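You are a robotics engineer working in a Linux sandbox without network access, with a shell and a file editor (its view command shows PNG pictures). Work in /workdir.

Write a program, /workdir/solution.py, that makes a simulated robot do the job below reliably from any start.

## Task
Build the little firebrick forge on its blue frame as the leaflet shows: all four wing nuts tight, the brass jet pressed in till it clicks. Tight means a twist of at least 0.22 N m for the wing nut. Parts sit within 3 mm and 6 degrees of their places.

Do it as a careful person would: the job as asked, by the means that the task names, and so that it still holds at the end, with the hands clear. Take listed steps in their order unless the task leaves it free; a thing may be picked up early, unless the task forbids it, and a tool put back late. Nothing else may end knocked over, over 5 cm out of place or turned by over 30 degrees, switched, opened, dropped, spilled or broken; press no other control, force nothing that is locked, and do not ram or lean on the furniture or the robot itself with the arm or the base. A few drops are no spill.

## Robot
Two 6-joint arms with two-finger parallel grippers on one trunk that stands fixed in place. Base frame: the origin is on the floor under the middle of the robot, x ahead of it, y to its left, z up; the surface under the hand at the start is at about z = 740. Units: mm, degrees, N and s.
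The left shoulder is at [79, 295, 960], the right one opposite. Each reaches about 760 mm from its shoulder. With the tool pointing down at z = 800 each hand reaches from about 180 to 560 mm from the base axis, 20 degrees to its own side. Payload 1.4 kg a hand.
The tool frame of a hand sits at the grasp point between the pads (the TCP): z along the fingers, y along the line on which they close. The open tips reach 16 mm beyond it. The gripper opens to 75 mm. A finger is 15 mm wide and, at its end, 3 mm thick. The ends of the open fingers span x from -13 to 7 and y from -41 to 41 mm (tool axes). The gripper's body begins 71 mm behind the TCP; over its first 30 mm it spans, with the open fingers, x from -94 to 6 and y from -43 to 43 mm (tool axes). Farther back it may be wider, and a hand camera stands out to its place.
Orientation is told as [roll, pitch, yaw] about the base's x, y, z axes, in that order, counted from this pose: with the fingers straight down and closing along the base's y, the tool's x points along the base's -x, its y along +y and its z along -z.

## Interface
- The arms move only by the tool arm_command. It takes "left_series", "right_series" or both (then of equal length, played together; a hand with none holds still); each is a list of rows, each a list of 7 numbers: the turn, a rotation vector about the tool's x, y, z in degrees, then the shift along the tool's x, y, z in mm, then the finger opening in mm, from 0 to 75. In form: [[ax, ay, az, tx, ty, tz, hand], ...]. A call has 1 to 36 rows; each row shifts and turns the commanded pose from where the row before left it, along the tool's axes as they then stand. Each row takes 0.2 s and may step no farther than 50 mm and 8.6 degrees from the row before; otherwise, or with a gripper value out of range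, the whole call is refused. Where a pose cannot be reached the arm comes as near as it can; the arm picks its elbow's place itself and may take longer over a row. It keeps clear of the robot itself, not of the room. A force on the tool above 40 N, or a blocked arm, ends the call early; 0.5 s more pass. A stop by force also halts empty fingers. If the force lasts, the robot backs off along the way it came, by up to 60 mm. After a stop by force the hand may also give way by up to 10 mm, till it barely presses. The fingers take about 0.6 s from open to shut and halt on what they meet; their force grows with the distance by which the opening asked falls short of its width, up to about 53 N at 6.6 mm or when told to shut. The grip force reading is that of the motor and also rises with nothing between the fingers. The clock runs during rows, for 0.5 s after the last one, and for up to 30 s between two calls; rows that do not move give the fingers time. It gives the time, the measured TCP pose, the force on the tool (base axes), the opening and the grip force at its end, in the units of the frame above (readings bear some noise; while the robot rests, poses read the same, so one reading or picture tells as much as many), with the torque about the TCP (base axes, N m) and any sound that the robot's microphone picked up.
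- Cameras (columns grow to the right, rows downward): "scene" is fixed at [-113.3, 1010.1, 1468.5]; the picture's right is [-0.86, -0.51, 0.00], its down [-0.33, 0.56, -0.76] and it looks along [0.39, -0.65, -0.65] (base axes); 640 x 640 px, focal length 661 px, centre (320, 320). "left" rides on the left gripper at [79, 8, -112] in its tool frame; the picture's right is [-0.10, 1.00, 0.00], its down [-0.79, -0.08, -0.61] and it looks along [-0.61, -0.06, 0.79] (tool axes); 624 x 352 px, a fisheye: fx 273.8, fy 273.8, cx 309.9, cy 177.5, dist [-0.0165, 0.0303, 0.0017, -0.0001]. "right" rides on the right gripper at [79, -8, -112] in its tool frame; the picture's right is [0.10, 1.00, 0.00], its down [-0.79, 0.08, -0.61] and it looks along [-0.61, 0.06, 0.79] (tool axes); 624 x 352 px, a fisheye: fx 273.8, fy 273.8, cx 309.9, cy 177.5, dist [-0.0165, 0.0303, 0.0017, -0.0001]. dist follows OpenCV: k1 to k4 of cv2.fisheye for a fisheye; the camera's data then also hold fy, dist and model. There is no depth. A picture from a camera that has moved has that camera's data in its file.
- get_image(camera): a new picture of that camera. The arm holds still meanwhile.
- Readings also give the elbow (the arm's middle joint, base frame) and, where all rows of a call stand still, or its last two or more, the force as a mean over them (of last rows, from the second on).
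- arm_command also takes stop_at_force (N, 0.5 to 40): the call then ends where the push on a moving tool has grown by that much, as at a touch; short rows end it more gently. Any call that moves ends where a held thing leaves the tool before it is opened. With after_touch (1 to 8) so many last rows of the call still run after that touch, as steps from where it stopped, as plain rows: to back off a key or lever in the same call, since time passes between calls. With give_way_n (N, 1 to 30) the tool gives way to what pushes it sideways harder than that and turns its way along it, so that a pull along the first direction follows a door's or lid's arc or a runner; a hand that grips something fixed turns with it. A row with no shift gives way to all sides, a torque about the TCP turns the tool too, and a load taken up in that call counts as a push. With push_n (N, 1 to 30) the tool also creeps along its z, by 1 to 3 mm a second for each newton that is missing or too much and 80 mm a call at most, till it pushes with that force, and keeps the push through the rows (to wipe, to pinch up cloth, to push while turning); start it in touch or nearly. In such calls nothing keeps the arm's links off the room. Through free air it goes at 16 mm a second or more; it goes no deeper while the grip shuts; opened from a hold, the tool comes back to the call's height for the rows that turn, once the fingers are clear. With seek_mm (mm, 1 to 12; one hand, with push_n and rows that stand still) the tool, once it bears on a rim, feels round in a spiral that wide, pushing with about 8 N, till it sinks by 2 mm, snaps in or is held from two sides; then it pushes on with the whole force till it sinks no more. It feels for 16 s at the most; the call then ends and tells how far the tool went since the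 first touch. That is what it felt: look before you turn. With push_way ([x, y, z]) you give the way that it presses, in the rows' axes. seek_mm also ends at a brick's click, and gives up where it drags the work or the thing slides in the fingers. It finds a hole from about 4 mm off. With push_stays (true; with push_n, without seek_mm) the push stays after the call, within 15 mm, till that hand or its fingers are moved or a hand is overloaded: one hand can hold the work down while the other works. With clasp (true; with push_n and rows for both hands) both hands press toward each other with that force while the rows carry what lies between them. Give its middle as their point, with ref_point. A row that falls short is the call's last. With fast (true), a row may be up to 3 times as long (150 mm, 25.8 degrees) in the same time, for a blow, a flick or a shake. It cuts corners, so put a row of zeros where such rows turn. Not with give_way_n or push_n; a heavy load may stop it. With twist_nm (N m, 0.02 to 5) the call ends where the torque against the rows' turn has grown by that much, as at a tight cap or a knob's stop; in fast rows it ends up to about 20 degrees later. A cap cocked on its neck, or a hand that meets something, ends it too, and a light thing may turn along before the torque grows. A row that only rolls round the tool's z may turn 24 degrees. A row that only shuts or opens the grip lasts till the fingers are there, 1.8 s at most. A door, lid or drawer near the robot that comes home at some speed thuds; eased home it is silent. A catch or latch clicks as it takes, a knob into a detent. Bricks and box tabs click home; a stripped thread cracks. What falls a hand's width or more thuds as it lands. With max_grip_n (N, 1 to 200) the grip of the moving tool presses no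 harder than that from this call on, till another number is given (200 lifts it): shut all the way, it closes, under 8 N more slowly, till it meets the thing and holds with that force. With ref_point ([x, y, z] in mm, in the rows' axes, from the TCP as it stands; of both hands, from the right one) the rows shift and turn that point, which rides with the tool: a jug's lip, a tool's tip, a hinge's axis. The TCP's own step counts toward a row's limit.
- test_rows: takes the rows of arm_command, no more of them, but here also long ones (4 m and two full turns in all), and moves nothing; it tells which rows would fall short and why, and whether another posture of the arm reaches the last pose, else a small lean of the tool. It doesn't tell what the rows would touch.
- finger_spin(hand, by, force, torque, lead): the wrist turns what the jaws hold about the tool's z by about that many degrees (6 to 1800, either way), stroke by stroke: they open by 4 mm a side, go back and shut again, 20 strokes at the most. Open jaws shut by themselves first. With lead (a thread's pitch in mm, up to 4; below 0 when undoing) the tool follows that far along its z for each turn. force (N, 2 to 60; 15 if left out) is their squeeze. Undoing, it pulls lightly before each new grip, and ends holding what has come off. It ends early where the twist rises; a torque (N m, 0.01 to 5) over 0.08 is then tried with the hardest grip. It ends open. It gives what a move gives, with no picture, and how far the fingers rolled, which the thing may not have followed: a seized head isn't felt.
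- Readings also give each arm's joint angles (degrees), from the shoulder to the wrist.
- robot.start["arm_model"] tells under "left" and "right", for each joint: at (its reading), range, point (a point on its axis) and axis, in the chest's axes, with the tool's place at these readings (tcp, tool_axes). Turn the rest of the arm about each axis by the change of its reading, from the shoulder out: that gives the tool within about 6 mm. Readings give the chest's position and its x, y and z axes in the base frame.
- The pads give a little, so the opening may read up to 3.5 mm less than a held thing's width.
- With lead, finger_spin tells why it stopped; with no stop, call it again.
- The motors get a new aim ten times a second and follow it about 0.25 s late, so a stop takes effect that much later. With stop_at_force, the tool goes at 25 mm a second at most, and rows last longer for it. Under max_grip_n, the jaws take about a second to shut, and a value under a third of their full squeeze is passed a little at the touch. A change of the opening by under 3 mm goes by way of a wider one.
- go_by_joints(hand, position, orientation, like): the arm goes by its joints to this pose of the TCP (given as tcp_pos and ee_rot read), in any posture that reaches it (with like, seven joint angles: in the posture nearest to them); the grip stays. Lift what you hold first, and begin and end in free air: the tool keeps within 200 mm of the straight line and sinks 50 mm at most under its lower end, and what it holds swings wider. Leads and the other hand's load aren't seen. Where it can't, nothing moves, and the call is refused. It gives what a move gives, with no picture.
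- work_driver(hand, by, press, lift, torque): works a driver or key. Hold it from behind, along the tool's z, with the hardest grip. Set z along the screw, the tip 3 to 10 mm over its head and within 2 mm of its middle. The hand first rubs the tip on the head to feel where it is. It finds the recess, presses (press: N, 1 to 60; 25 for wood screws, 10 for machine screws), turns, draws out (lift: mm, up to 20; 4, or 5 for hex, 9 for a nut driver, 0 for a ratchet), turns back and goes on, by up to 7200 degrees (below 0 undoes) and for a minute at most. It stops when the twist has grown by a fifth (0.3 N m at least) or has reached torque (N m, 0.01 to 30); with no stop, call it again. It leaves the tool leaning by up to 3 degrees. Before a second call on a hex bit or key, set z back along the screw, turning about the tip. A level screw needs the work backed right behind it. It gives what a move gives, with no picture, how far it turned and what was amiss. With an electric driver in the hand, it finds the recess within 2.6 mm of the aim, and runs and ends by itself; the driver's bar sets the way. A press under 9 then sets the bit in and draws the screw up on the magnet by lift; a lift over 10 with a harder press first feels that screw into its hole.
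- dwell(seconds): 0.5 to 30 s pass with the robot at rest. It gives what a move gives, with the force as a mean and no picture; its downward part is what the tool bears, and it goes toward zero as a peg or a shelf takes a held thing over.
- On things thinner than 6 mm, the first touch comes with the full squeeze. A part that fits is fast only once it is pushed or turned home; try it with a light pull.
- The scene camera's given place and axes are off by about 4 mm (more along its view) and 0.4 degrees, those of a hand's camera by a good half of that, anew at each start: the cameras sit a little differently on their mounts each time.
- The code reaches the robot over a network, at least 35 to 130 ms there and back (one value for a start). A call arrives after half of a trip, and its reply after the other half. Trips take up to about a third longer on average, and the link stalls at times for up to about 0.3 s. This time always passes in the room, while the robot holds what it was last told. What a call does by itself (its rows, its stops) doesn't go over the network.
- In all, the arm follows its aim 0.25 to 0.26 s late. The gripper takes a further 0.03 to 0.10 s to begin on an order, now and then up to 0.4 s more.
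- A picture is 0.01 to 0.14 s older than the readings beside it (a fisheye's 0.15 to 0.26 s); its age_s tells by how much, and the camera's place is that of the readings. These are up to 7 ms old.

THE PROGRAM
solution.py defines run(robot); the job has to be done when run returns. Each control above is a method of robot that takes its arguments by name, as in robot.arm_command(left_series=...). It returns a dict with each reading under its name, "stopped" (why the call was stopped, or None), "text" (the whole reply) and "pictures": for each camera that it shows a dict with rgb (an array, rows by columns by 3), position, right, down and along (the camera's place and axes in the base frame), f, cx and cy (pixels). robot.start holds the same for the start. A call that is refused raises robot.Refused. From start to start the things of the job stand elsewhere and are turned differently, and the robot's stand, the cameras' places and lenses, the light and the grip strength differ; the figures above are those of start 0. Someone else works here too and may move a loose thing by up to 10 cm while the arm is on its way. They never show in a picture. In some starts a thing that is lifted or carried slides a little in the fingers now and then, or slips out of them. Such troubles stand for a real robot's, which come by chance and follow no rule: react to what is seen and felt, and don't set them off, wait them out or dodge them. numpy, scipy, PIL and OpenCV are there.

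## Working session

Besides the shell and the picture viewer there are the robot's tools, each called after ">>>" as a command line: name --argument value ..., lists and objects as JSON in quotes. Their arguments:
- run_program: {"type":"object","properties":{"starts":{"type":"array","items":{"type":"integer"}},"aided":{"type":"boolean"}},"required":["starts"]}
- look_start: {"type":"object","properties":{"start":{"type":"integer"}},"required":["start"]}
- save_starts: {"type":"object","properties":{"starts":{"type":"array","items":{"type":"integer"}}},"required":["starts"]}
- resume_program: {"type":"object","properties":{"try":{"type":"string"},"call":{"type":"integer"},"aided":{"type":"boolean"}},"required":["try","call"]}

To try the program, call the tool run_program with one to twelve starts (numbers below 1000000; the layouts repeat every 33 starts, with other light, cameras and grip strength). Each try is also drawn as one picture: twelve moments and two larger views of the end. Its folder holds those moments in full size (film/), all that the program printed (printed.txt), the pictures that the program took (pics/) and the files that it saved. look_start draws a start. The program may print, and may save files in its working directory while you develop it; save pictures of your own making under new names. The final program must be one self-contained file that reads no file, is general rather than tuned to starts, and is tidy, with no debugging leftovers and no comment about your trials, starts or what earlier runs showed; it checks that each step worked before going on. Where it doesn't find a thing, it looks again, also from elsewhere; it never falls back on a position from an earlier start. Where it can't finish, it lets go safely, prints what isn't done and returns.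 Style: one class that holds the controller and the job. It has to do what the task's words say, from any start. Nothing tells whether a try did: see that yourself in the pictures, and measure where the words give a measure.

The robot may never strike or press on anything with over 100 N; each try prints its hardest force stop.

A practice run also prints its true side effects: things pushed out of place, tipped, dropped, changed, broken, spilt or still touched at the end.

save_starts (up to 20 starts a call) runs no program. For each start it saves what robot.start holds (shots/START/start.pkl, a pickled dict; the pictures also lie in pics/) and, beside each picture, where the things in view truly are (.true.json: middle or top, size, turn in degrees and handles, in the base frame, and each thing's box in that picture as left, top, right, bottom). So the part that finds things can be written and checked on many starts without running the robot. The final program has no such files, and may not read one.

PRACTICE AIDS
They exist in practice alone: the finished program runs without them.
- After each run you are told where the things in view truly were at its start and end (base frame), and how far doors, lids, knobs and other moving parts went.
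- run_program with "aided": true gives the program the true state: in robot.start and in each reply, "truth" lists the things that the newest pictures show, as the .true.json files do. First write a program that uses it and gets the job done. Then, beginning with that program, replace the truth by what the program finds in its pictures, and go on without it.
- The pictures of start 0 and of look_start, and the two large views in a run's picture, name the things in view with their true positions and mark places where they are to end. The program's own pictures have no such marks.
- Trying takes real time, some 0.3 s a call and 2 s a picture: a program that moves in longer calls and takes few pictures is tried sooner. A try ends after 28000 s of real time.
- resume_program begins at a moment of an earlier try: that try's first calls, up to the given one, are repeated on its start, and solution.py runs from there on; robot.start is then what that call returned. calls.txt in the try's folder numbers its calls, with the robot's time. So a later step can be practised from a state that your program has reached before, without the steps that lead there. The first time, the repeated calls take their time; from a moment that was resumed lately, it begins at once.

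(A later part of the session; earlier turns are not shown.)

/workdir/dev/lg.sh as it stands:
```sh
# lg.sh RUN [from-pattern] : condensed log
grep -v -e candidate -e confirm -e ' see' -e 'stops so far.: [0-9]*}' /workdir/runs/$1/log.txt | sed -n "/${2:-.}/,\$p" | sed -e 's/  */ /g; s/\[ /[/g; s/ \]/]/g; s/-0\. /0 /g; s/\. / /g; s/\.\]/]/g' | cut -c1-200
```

```bash
cd /workdir; for s in 44 45 52 55 42 51; do echo == $s; sh dev/lg.sh 039_start$s | grep -E 'tighten|DONE nut|SETBACK|TURN| nut \[|stop' | awk '{k=$3; if(k=="tighten"){printf "%s/%s/%s ", $4,$5,$(NF-1)} else if (k=="stop") {printf "(stop %s) ", $11} else {print ""; printf "%s", substr($0,1,70)" | "}}' | head -24 | cut -c1-420; echo; done
```

```text
== 44

[21 21] PARK nut [398 -170] 11.17 | 
[24 57] SETBACK setting the frame up the nut is not where it was | 
[33 70] SEARCH nut [436 -131.1 740] | 
[36 79] SEARCH nut [436 -131.1 740] | 
[38 82] PARK nut [398 -145] 11.14 | (stop arm) 
[230 335] SETBACK part 4, long a long brick has to be set again | 
[302 410] SETBACK part 5, long a long brick has to be set again | 
[332 445] SETBACK part 4, long a long brick has to be set again | 
[361 480] SETBACK part 5, long a long brick has to be set again | 
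[406 532] SETBACK part 6, short a long brick has to be set again | 
[436 561] SETBACK part 4, long a short brick has to be set again | 
[699 858] PUT nut [1.4 2 3.3] [0.4 -0.3 0] 0.82 | 
[699 858] TURN left 29.22 21 tilt 14 [-54.5 28.5 83.4 73.1 13.4 106.2] | (stop torque) 10/13.80/0.36 11/13.80/0.53 12/13.80/0.49 13/13.80/0.58 14/13.80/0.67 15/13.50/0.72 
[777 1029] nut [82.3 55.1 151] 0.68 | 
[779 1033] DONE nut [0.3 0.1 -6.5] | 
[801 1062] PUT nut [0.6 0.5 1.1] [0 -1 0] 0.81 | 
[801 1062] TURN right 25.37 21 tilt 30 [30 49.5 51 76.3 31.2 79.1] [42 | (stop held) 5/15.30/-0.56 6/13.30/-0.36 7/4.70/-0.32 8/3.40/-0.32 9/2.60/-0.08 10/2.60/0.14 11/2.60/0.15 12/2.60/0.16 13/2.60/0.15 14/2.60/0.14 15/2.60/0.20 16/2.60/0.17 17/2.60/0.19 18/2.60/0.15 19/2.60/0.23 20/2.60/0.21 
[828 1097] nut [-82.1 55 158.1] 0.78 | 
[830 1102] SETBACK part 13, nut the nut is not tight | 
[856 1130] PUT nut [-2 -1 1.4] [-1.1 -0.1 -0] 0.71 | 
[856 1130] TURN right 25.21 21 tilt 30 [30.1 49 51.8 75.9 31.2 79.1] [ | 
[917 1281] nut [-81.7 55 151.6] 0.76 | 
[919 1286] SETBACK part 13, nut the nut is not tight | 

== 45

[359 425] SETBACK part 4, long a long brick has to be set again | 
[609 744] PUT nut [1 -1.7 3.4] [-0.8 0.1 -0] 0.82 | 
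[609 744] TURN right 28.47 21 tilt 14 [29.4 42.4 61.5 74.6 14.6 85] [2 | (stop torque) 10/35.10/0.43 11/35.10/1.18 
[622 761] nut [81.8 54.9 158.5] 0.74 | 
[624 765] SETBACK part 12, nut the nut is not tight | 
[630 768] TURN right 28.48 21 tilt 14 [29.4 42.4 61.5 74.6 14.6 85] [2 | (stop held) (stop torque) (stop held) 10/0.00/0.09 11/0.00/0.08 12/0.00/0.06 13/0.00/0.08 14/0.00/0.02 15/0.00/0.01 16/0.00/0.08 17/0.00/0.01 18/0.00/0.00 19/0.00/0.03 20/0.00/-0.03 
[713 953] nut [82.1 54.9 150.2] 0.79 | 
[715 958] SETBACK part 12, nut the nut is not tight | 
[721 961] PARK nut [230 -20] 9.23 | 
[741 984] PARK nut [230 -20] 11.09 | 
[757 1000] PARK nut [230 -20] 11.11 | 
[779 1021] PARK nut [230 -20] 11.10 | 
[791 1033] SETBACK part 12, nut the nut sits badly in the hand | 
[806 1050] PUT nut [-0.4 -1.6 4.5] [0.6 1.4 0] 0.78 | 
[806 1050] SETBACK part 12, nut the nut did not stay in its place | 
[830 1071] PUT nut [-0.8 -2.9 4.2] [0.9 0.6 0] 0.77 | 
[830 1071] TURN right 28.18 21 tilt 14 [29.4 42.3 61.4 74.7 14.6 85] [ | (stop torque) 9/18.10/0.85 
[842 1091] nut [81.8 54.6 151.7] 0.68 | 
[844 1095] DONE nut [-0.2 -0.4 -5.8] | 
[844 1095] PARK nut [355 -470] 10.82 | 
[880 1137] PUT nut [1.2 -0.6 2] [0.5 -0.9 0] 0.83 | 
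[880 1137] TURN left 27.43 21 tilt 22 [-29.9 42.1 63 72 19.3 72.2] [-2 | (stop held) (stop torque) 7/21.10/0.78 
[954 1319] nut [-82.3 54.5 152.3] 0.72 | 

== 52

[23 24] PARK nut [230 -45] 10.57 | 
[253 368] SETBACK part 5, long a long brick has to be set again | 
[306 444] SETBACK part 7, flat the flat is not where it was | 
[493 677] PUT nut [1.1 1.4 3.3] [-1.1 -0.2 -0] 0.80 | 
[493 677] TURN left 29.41 21 tilt 14 [-30.2 14.8 103.4 55.1 9.9 43.2]  | (stop held) (stop torque) 12/14.20/0.57 13/14.20/0.58 14/14.40/0.71 
[568 858] nut [82.4 55.2 151.4] 0.77 | 
[570 863] DONE nut [0.4 0.2 -6.1] | 
[589 887] PUT nut [-0.4 1.4 2.6] [2.2 0.6 -0] 0.80 | 
[589 887] TURN right 29.66 21 tilt 14 [43.5 28 84.7 68.6 14.5 103.2] [ | (stop held) 6/14.40/0.08 7/14.40/0.12 8/14.40/0.12 9/14.40/0.10 10/14.40/0.16 11/14.40/0.14 12/14.40/0.10 13/14.40/0.09 14/14.40/0.13 15/14.40/0.08 16/14.40/0.12 17/14.40/0.15 18/14.40/0.11 19/14.40/0.16 20/14.40/0.14 (stop held) (stop torque) 4/19.40/0.77 
[678 1074] nut [-82.1 54.6 151.6] 0.73 | 
[680 1079] DONE nut [-0.1 -0.4 -5.9] | 
[704 1115] PUT nut [-0.6 -0.6 2] [-0.4 2.5 -0] 0.79 | 
[704 1115] TURN left 28.74 21 tilt 14 [-22.8 37.2 70.5 66.9 11.1 50.7] | (stop torque) 3/20.60/0.60 4/20.40/0.68 5/20.40/0.77 
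[778 1304] nut [82.6 -54.7 151.7] 0.68 | 
[780 1309] DONE nut [0.6 0.3 -5.8] | 
[800 1334] PUT nut [0.2 0.2 1.8] [0.6 0.5 0] 0.75 | 
[800 1334] TURN right 27.68 21 tilt 30 [28.3 47.3 54.6 74.2 30.4 87.3] | (stop torque) 19/13.40/0.32 20/13.40/0.39 (stop held) 12/0.00/0.08 13/0.00/0.17 14/0.00/0.10 15/0.00/0.07 16/0.00/0.09 17/0.00/0.13 18/0.00/0.13 19/0.00/0.06 20/0.00/0.17 
[888 1537] nut [-82.1 -55.1 151.7] 0.80 | 
[890 1543] SETBACK part 15, nut the nut is not tight | 
[909 1565] SETBACK part 15, nut the nut is not in the hand | (stop held) 
[919 1573] SETBACK part 15, nut the nut is not where it was | 
[935 1589] SETBACK part 15, nut the nut is not in the hand | 
[948 1600] SETBACK part 15, nut the nut is not in the hand | 

== 55

[40 73] PARK nut [328 -145] 11.07 | 
[515 676] SETBACK part 12, nut the nut is not in the hand | 
[522 682] SEARCH nut [381.7 -337.9 740] | 
[524 685] SEARCH nut [381.7 -337.9 740] | 
[528 691] SETBACK part 12, nut the nut is not where it was | 
[536 697] SEARCH nut [390 -360.5 740] | 
[538 700] SEARCH nut [390 -360.5 740] | 
[563 729] PUT nut [-0.8 -0.3 1.2] [0.2 0.6 0] 0.76 | 
[563 729] TURN left 27.24 21 tilt 22 [-28.2 44.8 58.1 73.3 20.3 79.6]  | (stop torque) 15/14.10/0.42 16/14.10/0.47 17/14.10/0.54 18/14.10/0.59 19/14.10/0.65 20/14.40/0.65 (stop held) (stop torque) 3/22.60/0.68 4/22.60/0.61 (stop held) 5/0.00/-0.02 6/0.00/0.08 7/0.00/0.08 8/0.00/0.10 9/0.00/0.09 10/0.00/0.10 11/0.00/0.12 12/0.00/0.10 13/0.00/0.15 14/0.00/0.07 15/0.00/0.11 16/0.00/0.11 17/0.00/0.07 18/0.00/0.09 19/0.00
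[667 966] nut [81.7 55.4 150.9] 0.82 | 
[669 971] SETBACK part 12, nut the nut is not tight | 
[675 974] PARK nut [403 230] 6.62 | 
[693 1006] PARK nut [403 -370] 11.11 | 
[696 1012] SETBACK part 12, nut the nut is not where it was | 
[702 1016] PARK nut [403 -370] 11.14 | 
[704 1019] SETBACK part 12, nut the nut is not where it was | 
[710 1022] PARK nut [403 -370] 11.14 | 
[712 1025] SETBACK part 12, nut the nut is not where it was | 
[718 1028] PARK nut [403 -370] 11.14 | 
[720 1031] SETBACK part 12, nut the nut is not where it was | 
[726 1034] PARK nut [403 -370] 11.14 | 
[728 1037] SETBACK part 12, nut the nut is not where it was | 

== 42

[354 461] SETBACK part 6, short a long brick has to be set again | 
[395 514] SETBACK part 5, long the place is out of reach | 
[401 518] SETBACK part 5, long the long sits badly in the hand | 
[454 578] SETBACK part 5, long a short brick has to be set again | 
[536 750] SETBACK part 5, long a short is not to be found | 
[551 772] SETBACK part 6, short the short is not where it was | 
[559 777] SETBACK part 6, short the short is not where it was | 
[568 784] SETBACK part 6, short the short is not where it was | 
[578 793] SETBACK part 6, short the short is not where it was | 
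[587 800] SETBACK part 6, short the short is not where it was | 
[602 812] SETBACK part 6, short the short is not in the hand | 
[673 955] SETBACK part 6, short a short is not to be found | 

== 51

[268 354] SETBACK part 5, long a long brick has to be set again | 
[300 390] SETBACK part 5, long a long brick has to be set again | 
[397 509] SETBACK part 6, short a long brick has to be set again | 
[479 648] SETBACK part 5, long the place is out of reach | 
[485 653] SETBACK part 5, long the long sits badly in the hand | 
[543 716] SETBACK part 5, long a short brick has to be set again | 
[617 851] SETBACK part 5, long a short is not to be found | 
[687 985] SETBACK part 5, long a short is not to be found | 
[707 1021] SETBACK part 6, short the short is not where it was | 
[717 1033] SETBACK part 6, short the short is not where it was | 
[727 1043] SETBACK part 6, short the short is not where it was | 
[737 1052] SETBACK part 6, short the short is not where it was | 
[745 1056] SETBACK part 6, short the short is not where it was | 
[754 1064] SETBACK part 6, short the short is not where it was | 
[761 1069] SETBACK part 6, short no way to bring a short to its place | 
```

```bash
cd /workdir; cat src/f_find.py
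```

```text
    # ------------------------------------------------------------ finding

    def of_kind(self, *kinds):
        return [thing for thing in self.things if thing.kind in kinds]

    def missing(self, *kinds):
        return sum(COUNTS[kind] for kind in kinds) - len(self.of_kind(*kinds))

    def remember(self):
        return (self.covariance.copy(), [arm.errors.copy() for arm in self.arms],
                {thing: thing.pose for thing in self.things})

    def recall(self, memory):
        covariance, errors, poses = memory
        self.covariance, self.things = covariance.copy(), list(poses)
        for thing in poses:
            thing.pose = poses[thing]
        for arm, kept in zip(self.arms, errors):
            arm.errors = kept.copy()
            self.refresh(arm)

    def revisit(self, views):
        """Goes through earlier views, with the arms in the filter as they stood for each."""
        now = Record(reply=self.reply, aims=[arm.aim for arm in self.arms])
        for view in [*views, now]:
            for arm, aim in zip(self.arms, view.aims):
                arm.aim = aim
            self.take_readings(view.reply)
            if view is not now:
                yield view
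                self.place_view(view)

    def sight_all(self, view):
        """Fits everything in the view: the largest first, and last what may have moved."""
        def rank(thing):
            away = norm(self.where(thing)[:3, 3] - view.camera[:3, 3])
            return thing.doubt.any(), away / SHAPES[thing.kind].radius

        log = []
        for thing in sorted(self.things, key=rank):
            held = thing.parent in self.arms
            if held and thing.parent is not view.arm:
                continue
            before = self.remember() if thing.doubt.any() else None
            fit = self.sight(view, thing, thing.doubt + held * SLIP / 50)
            if fit and not fit.good and fit.count > 40:
                fit = self.sight(view, thing, SLIP if held else SHOVE + thing.doubt, .6)
                log.append('~')
            if before and fit and fit.met < .66 and fit.count > 40 and (held or thing.kind == 'nut'):
                fit = self.second_guess(view, thing, before, max(fit.met + .08, .64)) or fit
                log.append('?')
            thing.fit = fit
            if fit and (fit.good or fit.count > 25):
                thing.misses = 0 if fit.good or fit.filled > .6 else thing.misses + 1
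                if before or held or not fit.good or thing.kind == 'frame':
                    log.append('%s%s %d %.2f %.2f' % (thing.kind, '' if fit.good else '!', fit.count, fit.met, fit.filled))
                thing.doubt *= not fit.good
        self.trace('  see', *log)

    def second_guess(self, view, thing, before, enough):
        """Tries a poorly fitting thing as if it had swung in the fingers or turned on the spot."""
        pose, pad = before[2][thing], shift(z=10)
        if thing.parent in self.arms:
            poses = pad @ turn('y', [-42, -28, -14, 0, 14, 28, 42]) @ inverse(pad) @ pose
            return self.best_fit(view, thing, poses, SLIP / 2, enough, before)
        poses = pose @ turn('z', np.arange(0, 180, 22.5))
        return self.best_fit(view, thing, poses, thing.doubt + spread(0, 0, 0, 10), enough, before)

    def best_fit(self, view, thing, poses, doubt, enough, before):
        """Fits a thing from each of the poses and learns from the best fit, if that is enough."""
        best, kept = None, self.remember()
        for pose in poses:
            self.recall(before)
            thing.pose = pose
            fit = self.sight(view, thing, doubt, enough)
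            if fit and fit.good:
                best, kept, enough = fit, self.remember(), fit.met
        self.recall(kept)
        return best

    def put_as_seen(self, view, thing, pose):
        """Takes a thing to be about where it shows in the view, wherever that truly is."""
        self.put(thing, pose, spread(60, .05, .03, 250 / SHAPES[thing.kind].radius + 2))
        camera, G = self.camera(view.arm)
        M = inverse(camera) @ pose
        ray = unit(inverse(M)[:3, 3])
        self.learn(self.gain(thing) - adjoint(inverse(M)) @ G,
                   np.pad(np.eye(3) - np.outer(ray, ray), (0, 3))
                   / (2 + SHAPES[thing.kind].radius / 40) ** 2, np.zeros(6))

    def confirm(self, thing, poses, views, belief=0.):
        """Tries the thing at each of the poses and keeps the one that the views bear out best."""
        before, best, enough = self.remember(), None, .5
        middle = apply(poses[0], SHAPES[thing.kind].centre)
        views = sorted((view for view in views if in_picture(
            view.lens, project(view.lens, apply(inverse(view.camera), middle)))),
            key=lambda view: norm(view.camera[:3, 3] - middle))[:7]
        for pose in poses:
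            fits = []
            for view in self.revisit(views):
                if not fits:
                    self.put_as_seen(view, thing, pose)
                fits.append(self.sight(view, thing))
            met = ((sum(fit.met * fit.count for fit in fits if fit and fit.good) + 30 * belief)
                   / (sum(fit.count for fit in fits if fit) + 30))
            self.trace('confirm', thing.kind, pose[:2, 3], '%.2f' % met)
            if met > enough:
                best, enough = self.remember(), met
            self.recall(before)
        self.recall(best or before)
        return enough if best else 0

    def mask(self, views, but=None):
        for view in views:
            view.free = uncovered(view, [(form, T, grow + 3)
                                         for form, T, grow in self.blockers(view, but)])

    def candidates(self, kind, views, points, stance):
        """Poses at which a thing of this kind seems to be, the likeliest first."""
        form = SHAPES[kind]
        score, yaws = match(views, form, stance, points)
        score[self.table_margin(points) < 8] = 0

        def rule_out(form, pose, margin):
            level = points + (apply(pose, form.middles[0])[2] - TABLE_Z) * EZ
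            score[distance(form.solids[:1], apply(inverse(pose), level)) < margin] = 0

        for thing in self.things:
            rule_out(SHAPES[thing.kind], self.where(thing), 5)
        while score.max() > .22:
            k = np.unravel_index(score.argmax(), score.shape)
            pose = shift(*points[k]) @ turn('z', yaws[k]) @ stance
            self.trace('candidate', kind, pose[:2, 3], yaws[k], '%.2f' % score.max())
            yield pose, score.max()
            rule_out(form, pose, 18)

    def whole_table(self):
        return grid((self.table.front - 30, self.table.back),
                    (self.table.right, self.table.left + 30))

    def find_frame(self):
        """Finds the frame with each arm in turn, which takes the worst errors out of both."""
        frame = self.frame = self.add_thing('frame', np.eye(4), 0 * PICTURE_NOISE)
        points, blue = grid((150, 850), (-400, 500)), list(COLOURS).index('blue')
        for arm in self.arms:
            views = sorted((view for view in self.views if view.arm is arm),
                           key=lambda view: -(CHANCES[blue, view.tones] > .97).sum())
            self.mask(views, frame)
            before, tries = self.remember(), []
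            for count, wrist in itertools.product((1, 3), (0, 1.2, -1.2, 2.2, -2.2)):
                self.recall(before)
                arm.errors += wrist * ERROR_CAUSES[:, 3]
                placed = list(self.revisit(views[:5]))
                score, yaws = match(placed[:count], SHAPES['frame'], np.eye(4), points)
                k = np.unravel_index(score.argmax(), score.shape)
                poses = shift(*points[k]) @ turn('z', yaws[k] + np.arange(0, 360, 90))
                tries.append((self.confirm(frame, poses, placed), self.remember()))
                if tries[-1][0] > .74:
                    break
            met, best = max(tries, key=lambda found: found[0])
            if not met:
                self.things.remove(frame)
                return False
            self.recall(best)
        for view in self.revisit(self.views):
            self.sight(view, frame)
        return True

    def find_table(self):
        """Finds the table's front edge, and its right end, where a wall stands."""
        points = grid((100, 650), (-850, 400))[::-1, ::-1]
        self.mask(self.views)
        wood = chart(self.views, 0, points)
        xs, ys = points[:, 0, 0], points[0, :, 1]
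        front = end_of_wood(xs[xs < 450], np.percentile(wood[xs < 450][:, ys > -450], 75, 1))
        right = end_of_wood(ys[ys < -300], np.percentile(wood[xs > front][:, ys < -300], 75, 0))
        self.table = Record(front=front, back=front + TABLE_DEPTH,
                            right=right, left=right + TABLE_LENGTH)

    def find_leaflet(self):
        """Finds the sloping board by its rim, which is pale on its inner side only."""
        form, pale = SHAPES['leaflet'], list(COLOURS).index('pale')
        rim = form.edges[::16, :3]
        inward = 12 * unit(np.cross(form.edges[::16, 3:6], 1.7 * EX - EZ))
        x, y, yaw = np.mgrid[480:self.table.back - 150:12, -100:650:12, -10:11:5].reshape(3, -1)
        poses = shift(x, y, TABLE_Z) @ turn('z', yaw)
        score = (chart(self.views, pale, apply(poses, rim + inward))
                 - .7 * chart(self.views, pale, apply(poses, rim - inward))).mean(1)
        leaflet = self.add_thing('leaflet', poses[score.argmax()], spread(15, .05, .03, 4))
        self.confirm(leaflet, poses[np.argsort(-score)[:3]], self.views)

    def is_bored(self, pose, views):
        spots = apply(pose, grid((-9, 10), (-9, 10)) * (1, 1, 0) + 32 * EZ)
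        shades = []
        for view in views:
            local = apply(inverse(view.camera), np.vstack(
                [spots + along * pose[:3, 0] for along in (0, -35, 35)]))
            pixels = project(view.lens, local)
            hole, *beside = sample(view.rgb, pixels).reshape(3, -1).mean(1)
            if sample(view.free, pixels / 4).min() > .5:
                shades.append(hole / np.mean(beside))
        return bool(shades and np.median(shades) < .85)

    def find(self, kind, views, points):
        """Looks in the views for the things of a kind whose places are not known."""
        kinds = ('flat', 'bored') if kind in ('flat', 'bored') else (kind,)
        if not self.missing(*kinds):
            return
        self.mask(views)
        stance = shift(*-SHAPES[kind].centre[:2], 14 * (kind == 'pipe'))
        for pose, score in itertools.islice(self.candidates(kind, views, points, stance),
                                            self.missing(*kinds) + 4):
            name = kinds[len(kinds) > 1 and self.is_bored(pose, views)]
            if self.missing(name):
                thing = self.add_thing(name, pose, 0 * PICTURE_NOISE)
                if not self.confirm(thing, [pose], views, 1.25 * score):
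                    self.things.remove(thing)
            if not self.missing(*kinds):
                break

    def trace(self, *words):
        pass

    def checkpoint(self, name):
        pass
```

```bash
cd /workdir; sed -n 95,219p src/a_geom.py
```

```text
    return np.degrees(np.arccos(np.clip(T[2, 2], -1, 1)))


def line(A, B, pace=10.):
    """Poses on the straight way from A (left out) to B, at most pace apart."""
    step = step_between(A, B)
    n = int(max(norm(step[:3]), 250 * norm(step[3:])) / pace) + 1
    return np.array([A @ motion(step * k / n) for k in range(1, n + 1)])


def course(*corners):
    """Shifts along a way that leads from nought through these corners."""
    corners = shift(*np.transpose([(0, 0, 0), *corners]))
    return np.vstack([corners[:1], *(line(A, B, 14.) for A, B in zip(corners, corners[1:]))])


# ---------------------------------------------------------------- the arms

DOWN = np.diag([-1., 1., -1., 1.])
SHOULDER, UPPER_ARM, FOREARM, WRIST_LINK = 20., 264., (245., 60.), 74.
WRIST_TO_TCP = shift(-44., 0, -166.3) @ DOWN
JOINT_LOW = np.array([-100., -60., 8., -81., -81., -116.])
JOINT_HIGH = np.array([100., 118., 175., 82., 81., 116.])
STIFFNESS = np.array([80., 80., 80., 40., 10., 10.]) * DEG      # N m per degree
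FRICTION = np.array([.25, .9, .4, .3, .35, .35])                # degrees that a moving joint trails


def link_poses(base, q):
    q = np.moveaxis(np.asarray(q, float), -1, 0)
    links = [shift(*base) @ turn('z', q[0])]
    for link in (shift(SHOULDER) @ turn('y', q[1]),
                 shift(z=UPPER_ARM) @ turn('y', q[2] - 90),
                 shift(FOREARM[0], 0, FOREARM[1]) @ turn('y', q[3] - 90),
                 shift(z=-WRIST_LINK) @ turn('x', q[4]),
                 turn('z', q[5])):
        links.append(links[-1] @ link)
    return links


def forward(base, q, joints=False):
    """Tool poses at the joint angles q; with joints, also a point on each axis and the axes."""
    links = link_poses(base, q)
    tool = links[-1] @ WRIST_TO_TCP
    if not joints:
        return tool
    points = np.stack([T[..., :3, 3] for T in links], -2)
    axes = np.stack([T[..., :3, k] for T, k in zip(links, (2, 1, 1, 1, 0, 2))], -2)
    return tool, points, axes


def backward(base, T):
    """Joint angles for tool poses, and by how many degrees they keep off the nearest limit."""
    W = T @ inverse(WRIST_TO_TCP)
    x, y, z = np.moveaxis(W[..., :3, 3] - base, -1, 0)
    bearing = np.degrees(np.arctan2(y, x))
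    M = turn('z', -bearing) @ W
    pitch = np.arctan2(M[..., 0, 2], M[..., 2, 2])
    out = np.hypot(x, y) - SHOULDER + WRIST_LINK * np.sin(pitch)
    up = z + WRIST_LINK * np.cos(pitch)
    forearm = np.hypot(*FOREARM)
    cos_bend = (out ** 2 + up ** 2 - UPPER_ARM ** 2 - forearm ** 2) / (2 * UPPER_ARM * forearm)
    bend = np.arccos(np.clip(cos_bend, -1, 1))
    inner = np.arctan2(forearm * np.sin(bend), UPPER_ARM + forearm * np.cos(bend))
    shoulder = np.degrees(np.arctan2(out, up) - inner)
    elbow = np.degrees(bend + np.arctan2(FOREARM[1], FOREARM[0]))
    q = np.stack([bearing, shoulder, elbow, np.degrees(pitch) + 180 - shoulder - elbow,
                  -np.degrees(np.arcsin(np.clip(M[..., 1, 2], -1, 1))),
                  np.degrees(np.arctan2(M[..., 1, 0], M[..., 1, 1]))], -1)
    spare = np.minimum(q - JOINT_LOW, JOINT_HIGH - q).min(-1)
    return q, np.minimum(spare, (np.degrees(bend) - 12) / 2)


def jacobian(base, q):
    """Motion of the tool, in its own axes, for one degree at each joint."""
    T, points, axes = forward(base, q, joints=True)
    R = T[:3, :3]
    return np.vstack([(np.cross(axes, T[:3, 3] - points) @ R).T, (axes @ R).T]) * DEG


def joint_torques(base, q, point, force):
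    """Torques in N m that a force at a point puts on the joints."""
    _, points, axes = forward(base, q, joints=True)
    return (np.cross(point - points, force) * axes).sum(1) / 1000


def own_weight_torques(base, q):
    T, points, axes = forward(base, q, joints=True)
    masses = ((1.3, points[1:3].mean(0)), (1., points[2:4].mean(0)),
              (.45, points[4] + 40 * axes[4]), (.4, points[5] + 35 * T[:3, 2]),
              (.6, points[5] + 75 * T[:3, 2]))
    torques = np.zeros(6)
    for n, (mass, centre) in enumerate(masses, 2):
        arm = centre - points[:n]
        torques[:n] += mass * 9.81e-3 * (arm[:, 0] * axes[:n, 1] - arm[:, 1] * axes[:n, 0])
    return torques


def tool_pose(base, bearing, reach, z, tilt=0., roll=0.):
    """A tool pose told from the arm's first axis; tilt leans the fingers outward."""
    return (shift(base[0], base[1], z) @ turn('z', bearing) @ shift(reach)
            @ turn('y', -tilt) @ turn('z', roll) @ DOWN)


def eased(path, pace, least=2, swing=8.2):
    """Joint angles for each row on a way through the path, with a soft start and end."""
    poses = forward((0, 0, 0), path)
    steps = np.array([step_between(A, B) for A, B in zip(poses, poses[1:])])
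    costs = np.r_[0, np.cumsum(np.maximum(norm(steps[:, :3]) / pace,
                                          norm(steps[:, 3:]) / DEG / min(pace / 2, swing)) + 1e-9)]
    for rows in itertools.count(least):
        speeds = np.minimum(np.minimum(np.arange(rows), np.arange(rows)[::-1]) * .35 + .2, 1)
        if speeds.sum() > costs[-1]:
            marks = np.cumsum(speeds) / speeds.sum() * costs[-1]
            return np.array([np.interp(marks, costs, angles) for angles in np.transpose(path)]).T


def cheapest_way(costs):
    """The nodes on the cheapest way from node 0 to node 1, or None."""
    left = np.where(np.arange(len(costs)) == 1, 0, np.inf)
    for _ in range(5):
        left = np.minimum(left, (costs + left).min(1))
    way = [0]
    while way[-1] != 1 and left[0] < np.inf:
        way.append(int((costs[way[-1]] + left).argmin()))
    return way if len(way) > 1 else None
```

```bash
cd /workdir; ls runs/039_start52 | grep -v ck_; ls runs/039_start52/film; ls runs/039_start52/pics | tail -4; ls runs/040_start45/pics | tail -4; cat runs/039_start52/printed.txt | tail -5; grep -n "def heading" -A6 src/a_geom.py; grep -n "def wrap" -A4 src/a_geom.py; cat dev/sims.sh; du -sh runs; df -h /workdir | tail -1
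```

```text
calls.txt
film
film.png
log.txt
moves.pkl
pics
printed.txt
seen.pkl
solution.py
00_0s.png
01_64s.png
02_119s.png
03_171s.png
04_284s.png
05_396s.png
06_605s.png
07_828s.png
08_1023s.png
09_1197s.png
10_1478s.png
11_1649s.png
993_left.json
993_left.png
999_left.json
999_left.png
993_scene.json
993_scene.png
996_scene.json
996_scene.png
part 15, nut: the nut is not in the hand
part 15, nut: the nut is not in the hand
part 15, nut: the nut is not in the hand
Not done: a flat sits 4.6 mm off its place.
Not done: part 15, nut, and all after it.
90:def heading(T):
91-    return np.degrees(np.arctan2(T[1, 0] - T[0, 1], T[0, 0] + T[1, 1]))
92-
93-
94-def lean(T):
95-    return np.degrees(np.arccos(np.clip(T[2, 2], -1, 1)))
96-
31:def wrap(angle, period=360):
32-    return (angle + period / 2) % period - period / 2
33-
34-
35-def shift(x=0., y=0., z=0.):
cd /workdir; (timeout 560 python dev/sim.py "list($1)[::2]" $2 > tmp/o1.txt 2>&1 & timeout 560 python dev/sim.py "list($1)[1::2]" $2 > tmp/o2.txt 2>&1; wait); cat tmp/o1.txt tmp/o2.txt | sort -n | tr -d "'" | cut -c1-230
2.0G	runs
/dev/vda        252G  4.1G   78G   5% /
```

```bash
cd /workdir; cat dev/sim.py
```

```text
# kinematic dry run of the planning: sim.py 'range(33)' [seed]
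import sys; sys.path.insert(0,'/workdir/dev')
from lib import *
import json,traceback,collections
def layout(s):
    L=[]
    for f in glob.glob(f'/workdir/shots/{s}/**/*.true.json',recursive=True):
        d=json.load(open(f)); d=d if isinstance(d,list) else d['things']
        for t in d:
            k=KIND.get(t['name'],'jet' if 'jet' in t['name'] else None)
            if k is None: continue
            T=truepose(t) if k!='jet' else shift(*t['centre'][:2],740)
            if not any(k==a and norm(T[:2,3]-B[:2,3])<5 for a,B in L): L.append((k,T))
    return L
class Sim(ForgeBuilder):
    def __init__(s,n,seed=0):
        st=pickle.load(open(f'/workdir/shots/{n}/start.pkl','rb')); ForgeBuilder.__init__(s,Record(start=st,Refused=KeyboardInterrupt))
        rng=np.random.default_rng(n+100*seed); s.log=[]; s.nrows=0
        for a in s.arms: a.errors=a.errors+ERROR_CAUSES@rng.normal(size=30); s.refresh(a)
        for k,T in layout(n): s.add_thing(k,T,spread(.4,.05,.03,.4))
        s.frame=s.of_kind('frame')[0]
        pts=np.vstack([apply(t.pose,SHAPES[t.kind].hull) for t in s.things])
        front=max(175,min(285,pts[:,0].min()-22)); right=min(-495,pts[:,1].min()-100)
        s.table=Record(front=front,back=front+710,right=right,left=right+1310)
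        s.add_thing('leaflet',shift(pts[pts[:,1]>100,0].max()+35,330,740),spread(1,1,1,1))
        if not s.of_kind('rest'): p=s.of_kind('pipe')[0].pose; s.add_thing('rest',p@shift(30,0,-14),spread(1,1,1,1))
        for k in COUNTS:
            while len(s.of_kind(k))<COUNTS[k]:
                T=shift(rng.uniform(front+40,pts[:,0].max()),rng.uniform(right+110,s.frame.pose[1,3]-110),740)@turn('z',rng.uniform(0,180))
                if min(gaps(SHAPES[k],T[None],SHAPES[t.kind],t.pose,50.)[0] for t in s.things)>30 and norm(T[:2,3]-(60,-300))<610: s.add_thing(k,T,spread(.4,.05,.03,.4))
    def trace(s,*w):
        s.log.append(' '.join('%.1f'%x if isinstance(x,float) else str(x) for x in w))
    def play(s,orders,**k):
        for a,rows in orders.items():
            if rows[-1] is a.q: rows=[a.q+a.lag]
            a.aim=forward(a.base,rows[-1]); q=np.array(rows[-1]); a.q=q+s.load_torques(a,q)/STIFFNESS; a.lag=q-a.q
            a.opening=max(a.grip,HOLDS[a.held.kind].width if a.held else 0); s.refresh(a)
        s.nrows+=max(len(r) for r in orders.values())+3
        return True
    def goto(s,a,T):
        q=s.order(a,s.posture(a,T)[0]); s.play({a:[q]})
    def settle(s,a,goal,*x,**k): s.goto(a,goal); return 0
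    def anchor(s,a): pass
    def sight_nut(s,a,nut): nut.pose=shift(*nut.pose[:2,3],151)
    def twist(s,a): a.opening=14; return 1
    def click_in(s,a,p): pass
    def shove(s,a,row,axis,sign,goal): [setattr(r,'pose',s.built[r].pose.copy()) for r in row]; s.goto(a,goal)
    def observe(s,*a,**k): return True
    def check_grip(s,a): a.opening=HOLDS[a.held.kind].width
    def sink(s,a,target,h,f): s.straight_rows(a,s.tool_for(a,target,h[-1])); s.goto(a,s.tool_for(a,target,0))
    def relax(s,a): pass
    def seat(s,a,p): s.goto(a,s.tool_for(a,s.target(p))); a.held.pose=inverse(a.tool)@s.aligned(a.held,s.target(p))
    def carry(s,*a):
        ForgeBuilder.carry(s,*a)
    def move_frame(s,site):
        p=s.play
        def play(o,**k):
            r=p(o,**k)
            for a in o: a.opening=max(a.opening,7)
            return r
        s.play=play
        try: ForgeBuilder.move_frame(s,site)
        finally: del s.play
if __name__=='__main__':
  for n in eval(sys.argv[1]):
    t0=time.time(); b=Sim(n,int(sys.argv[2]) if len(sys.argv)>2 else 0); msg='ok'
    try:
        b.prepare_site(); b.views=[Record(lens=make_lens(b.robot.start['pictures']['left']))]
        for p in b.places: b.build(p)
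        b.review()
        bored=b.support('nozzle')
        for d in (3,-3):
            bored.pose=shift(d)@bored.pose
            if not b.push(bored,0): msg+=' nopush'
        for a in b.arms: b.travel({a:b.home(a)})
    except Setback as e: msg=f'{e} @{[f.name for f in traceback.extract_tb(e.__traceback__)][1:]} '+[l for l in b.log if l[0]!=' '][-1][:70]
    print(n,b.frame.pose[:2,3].round(),round(heading(b.frame.pose)),len(b.built),msg,'parks',[l.split()[1] for l in b.log if l.startswith('PARK')],'turn',[l.split()[3]+'/'+l.split()[5] for l in b.log if l.startswith('TURN')],'push',[l.split()[7] if 'inf' not in l else 'X' for l in b.log if l.startswith('PUSH')],'%.0fs'%(time.time()-t0),flush=True)
    if os.environ.get('V'): print('\n'.join(l for l in b.log if l[0]!=' '))
```

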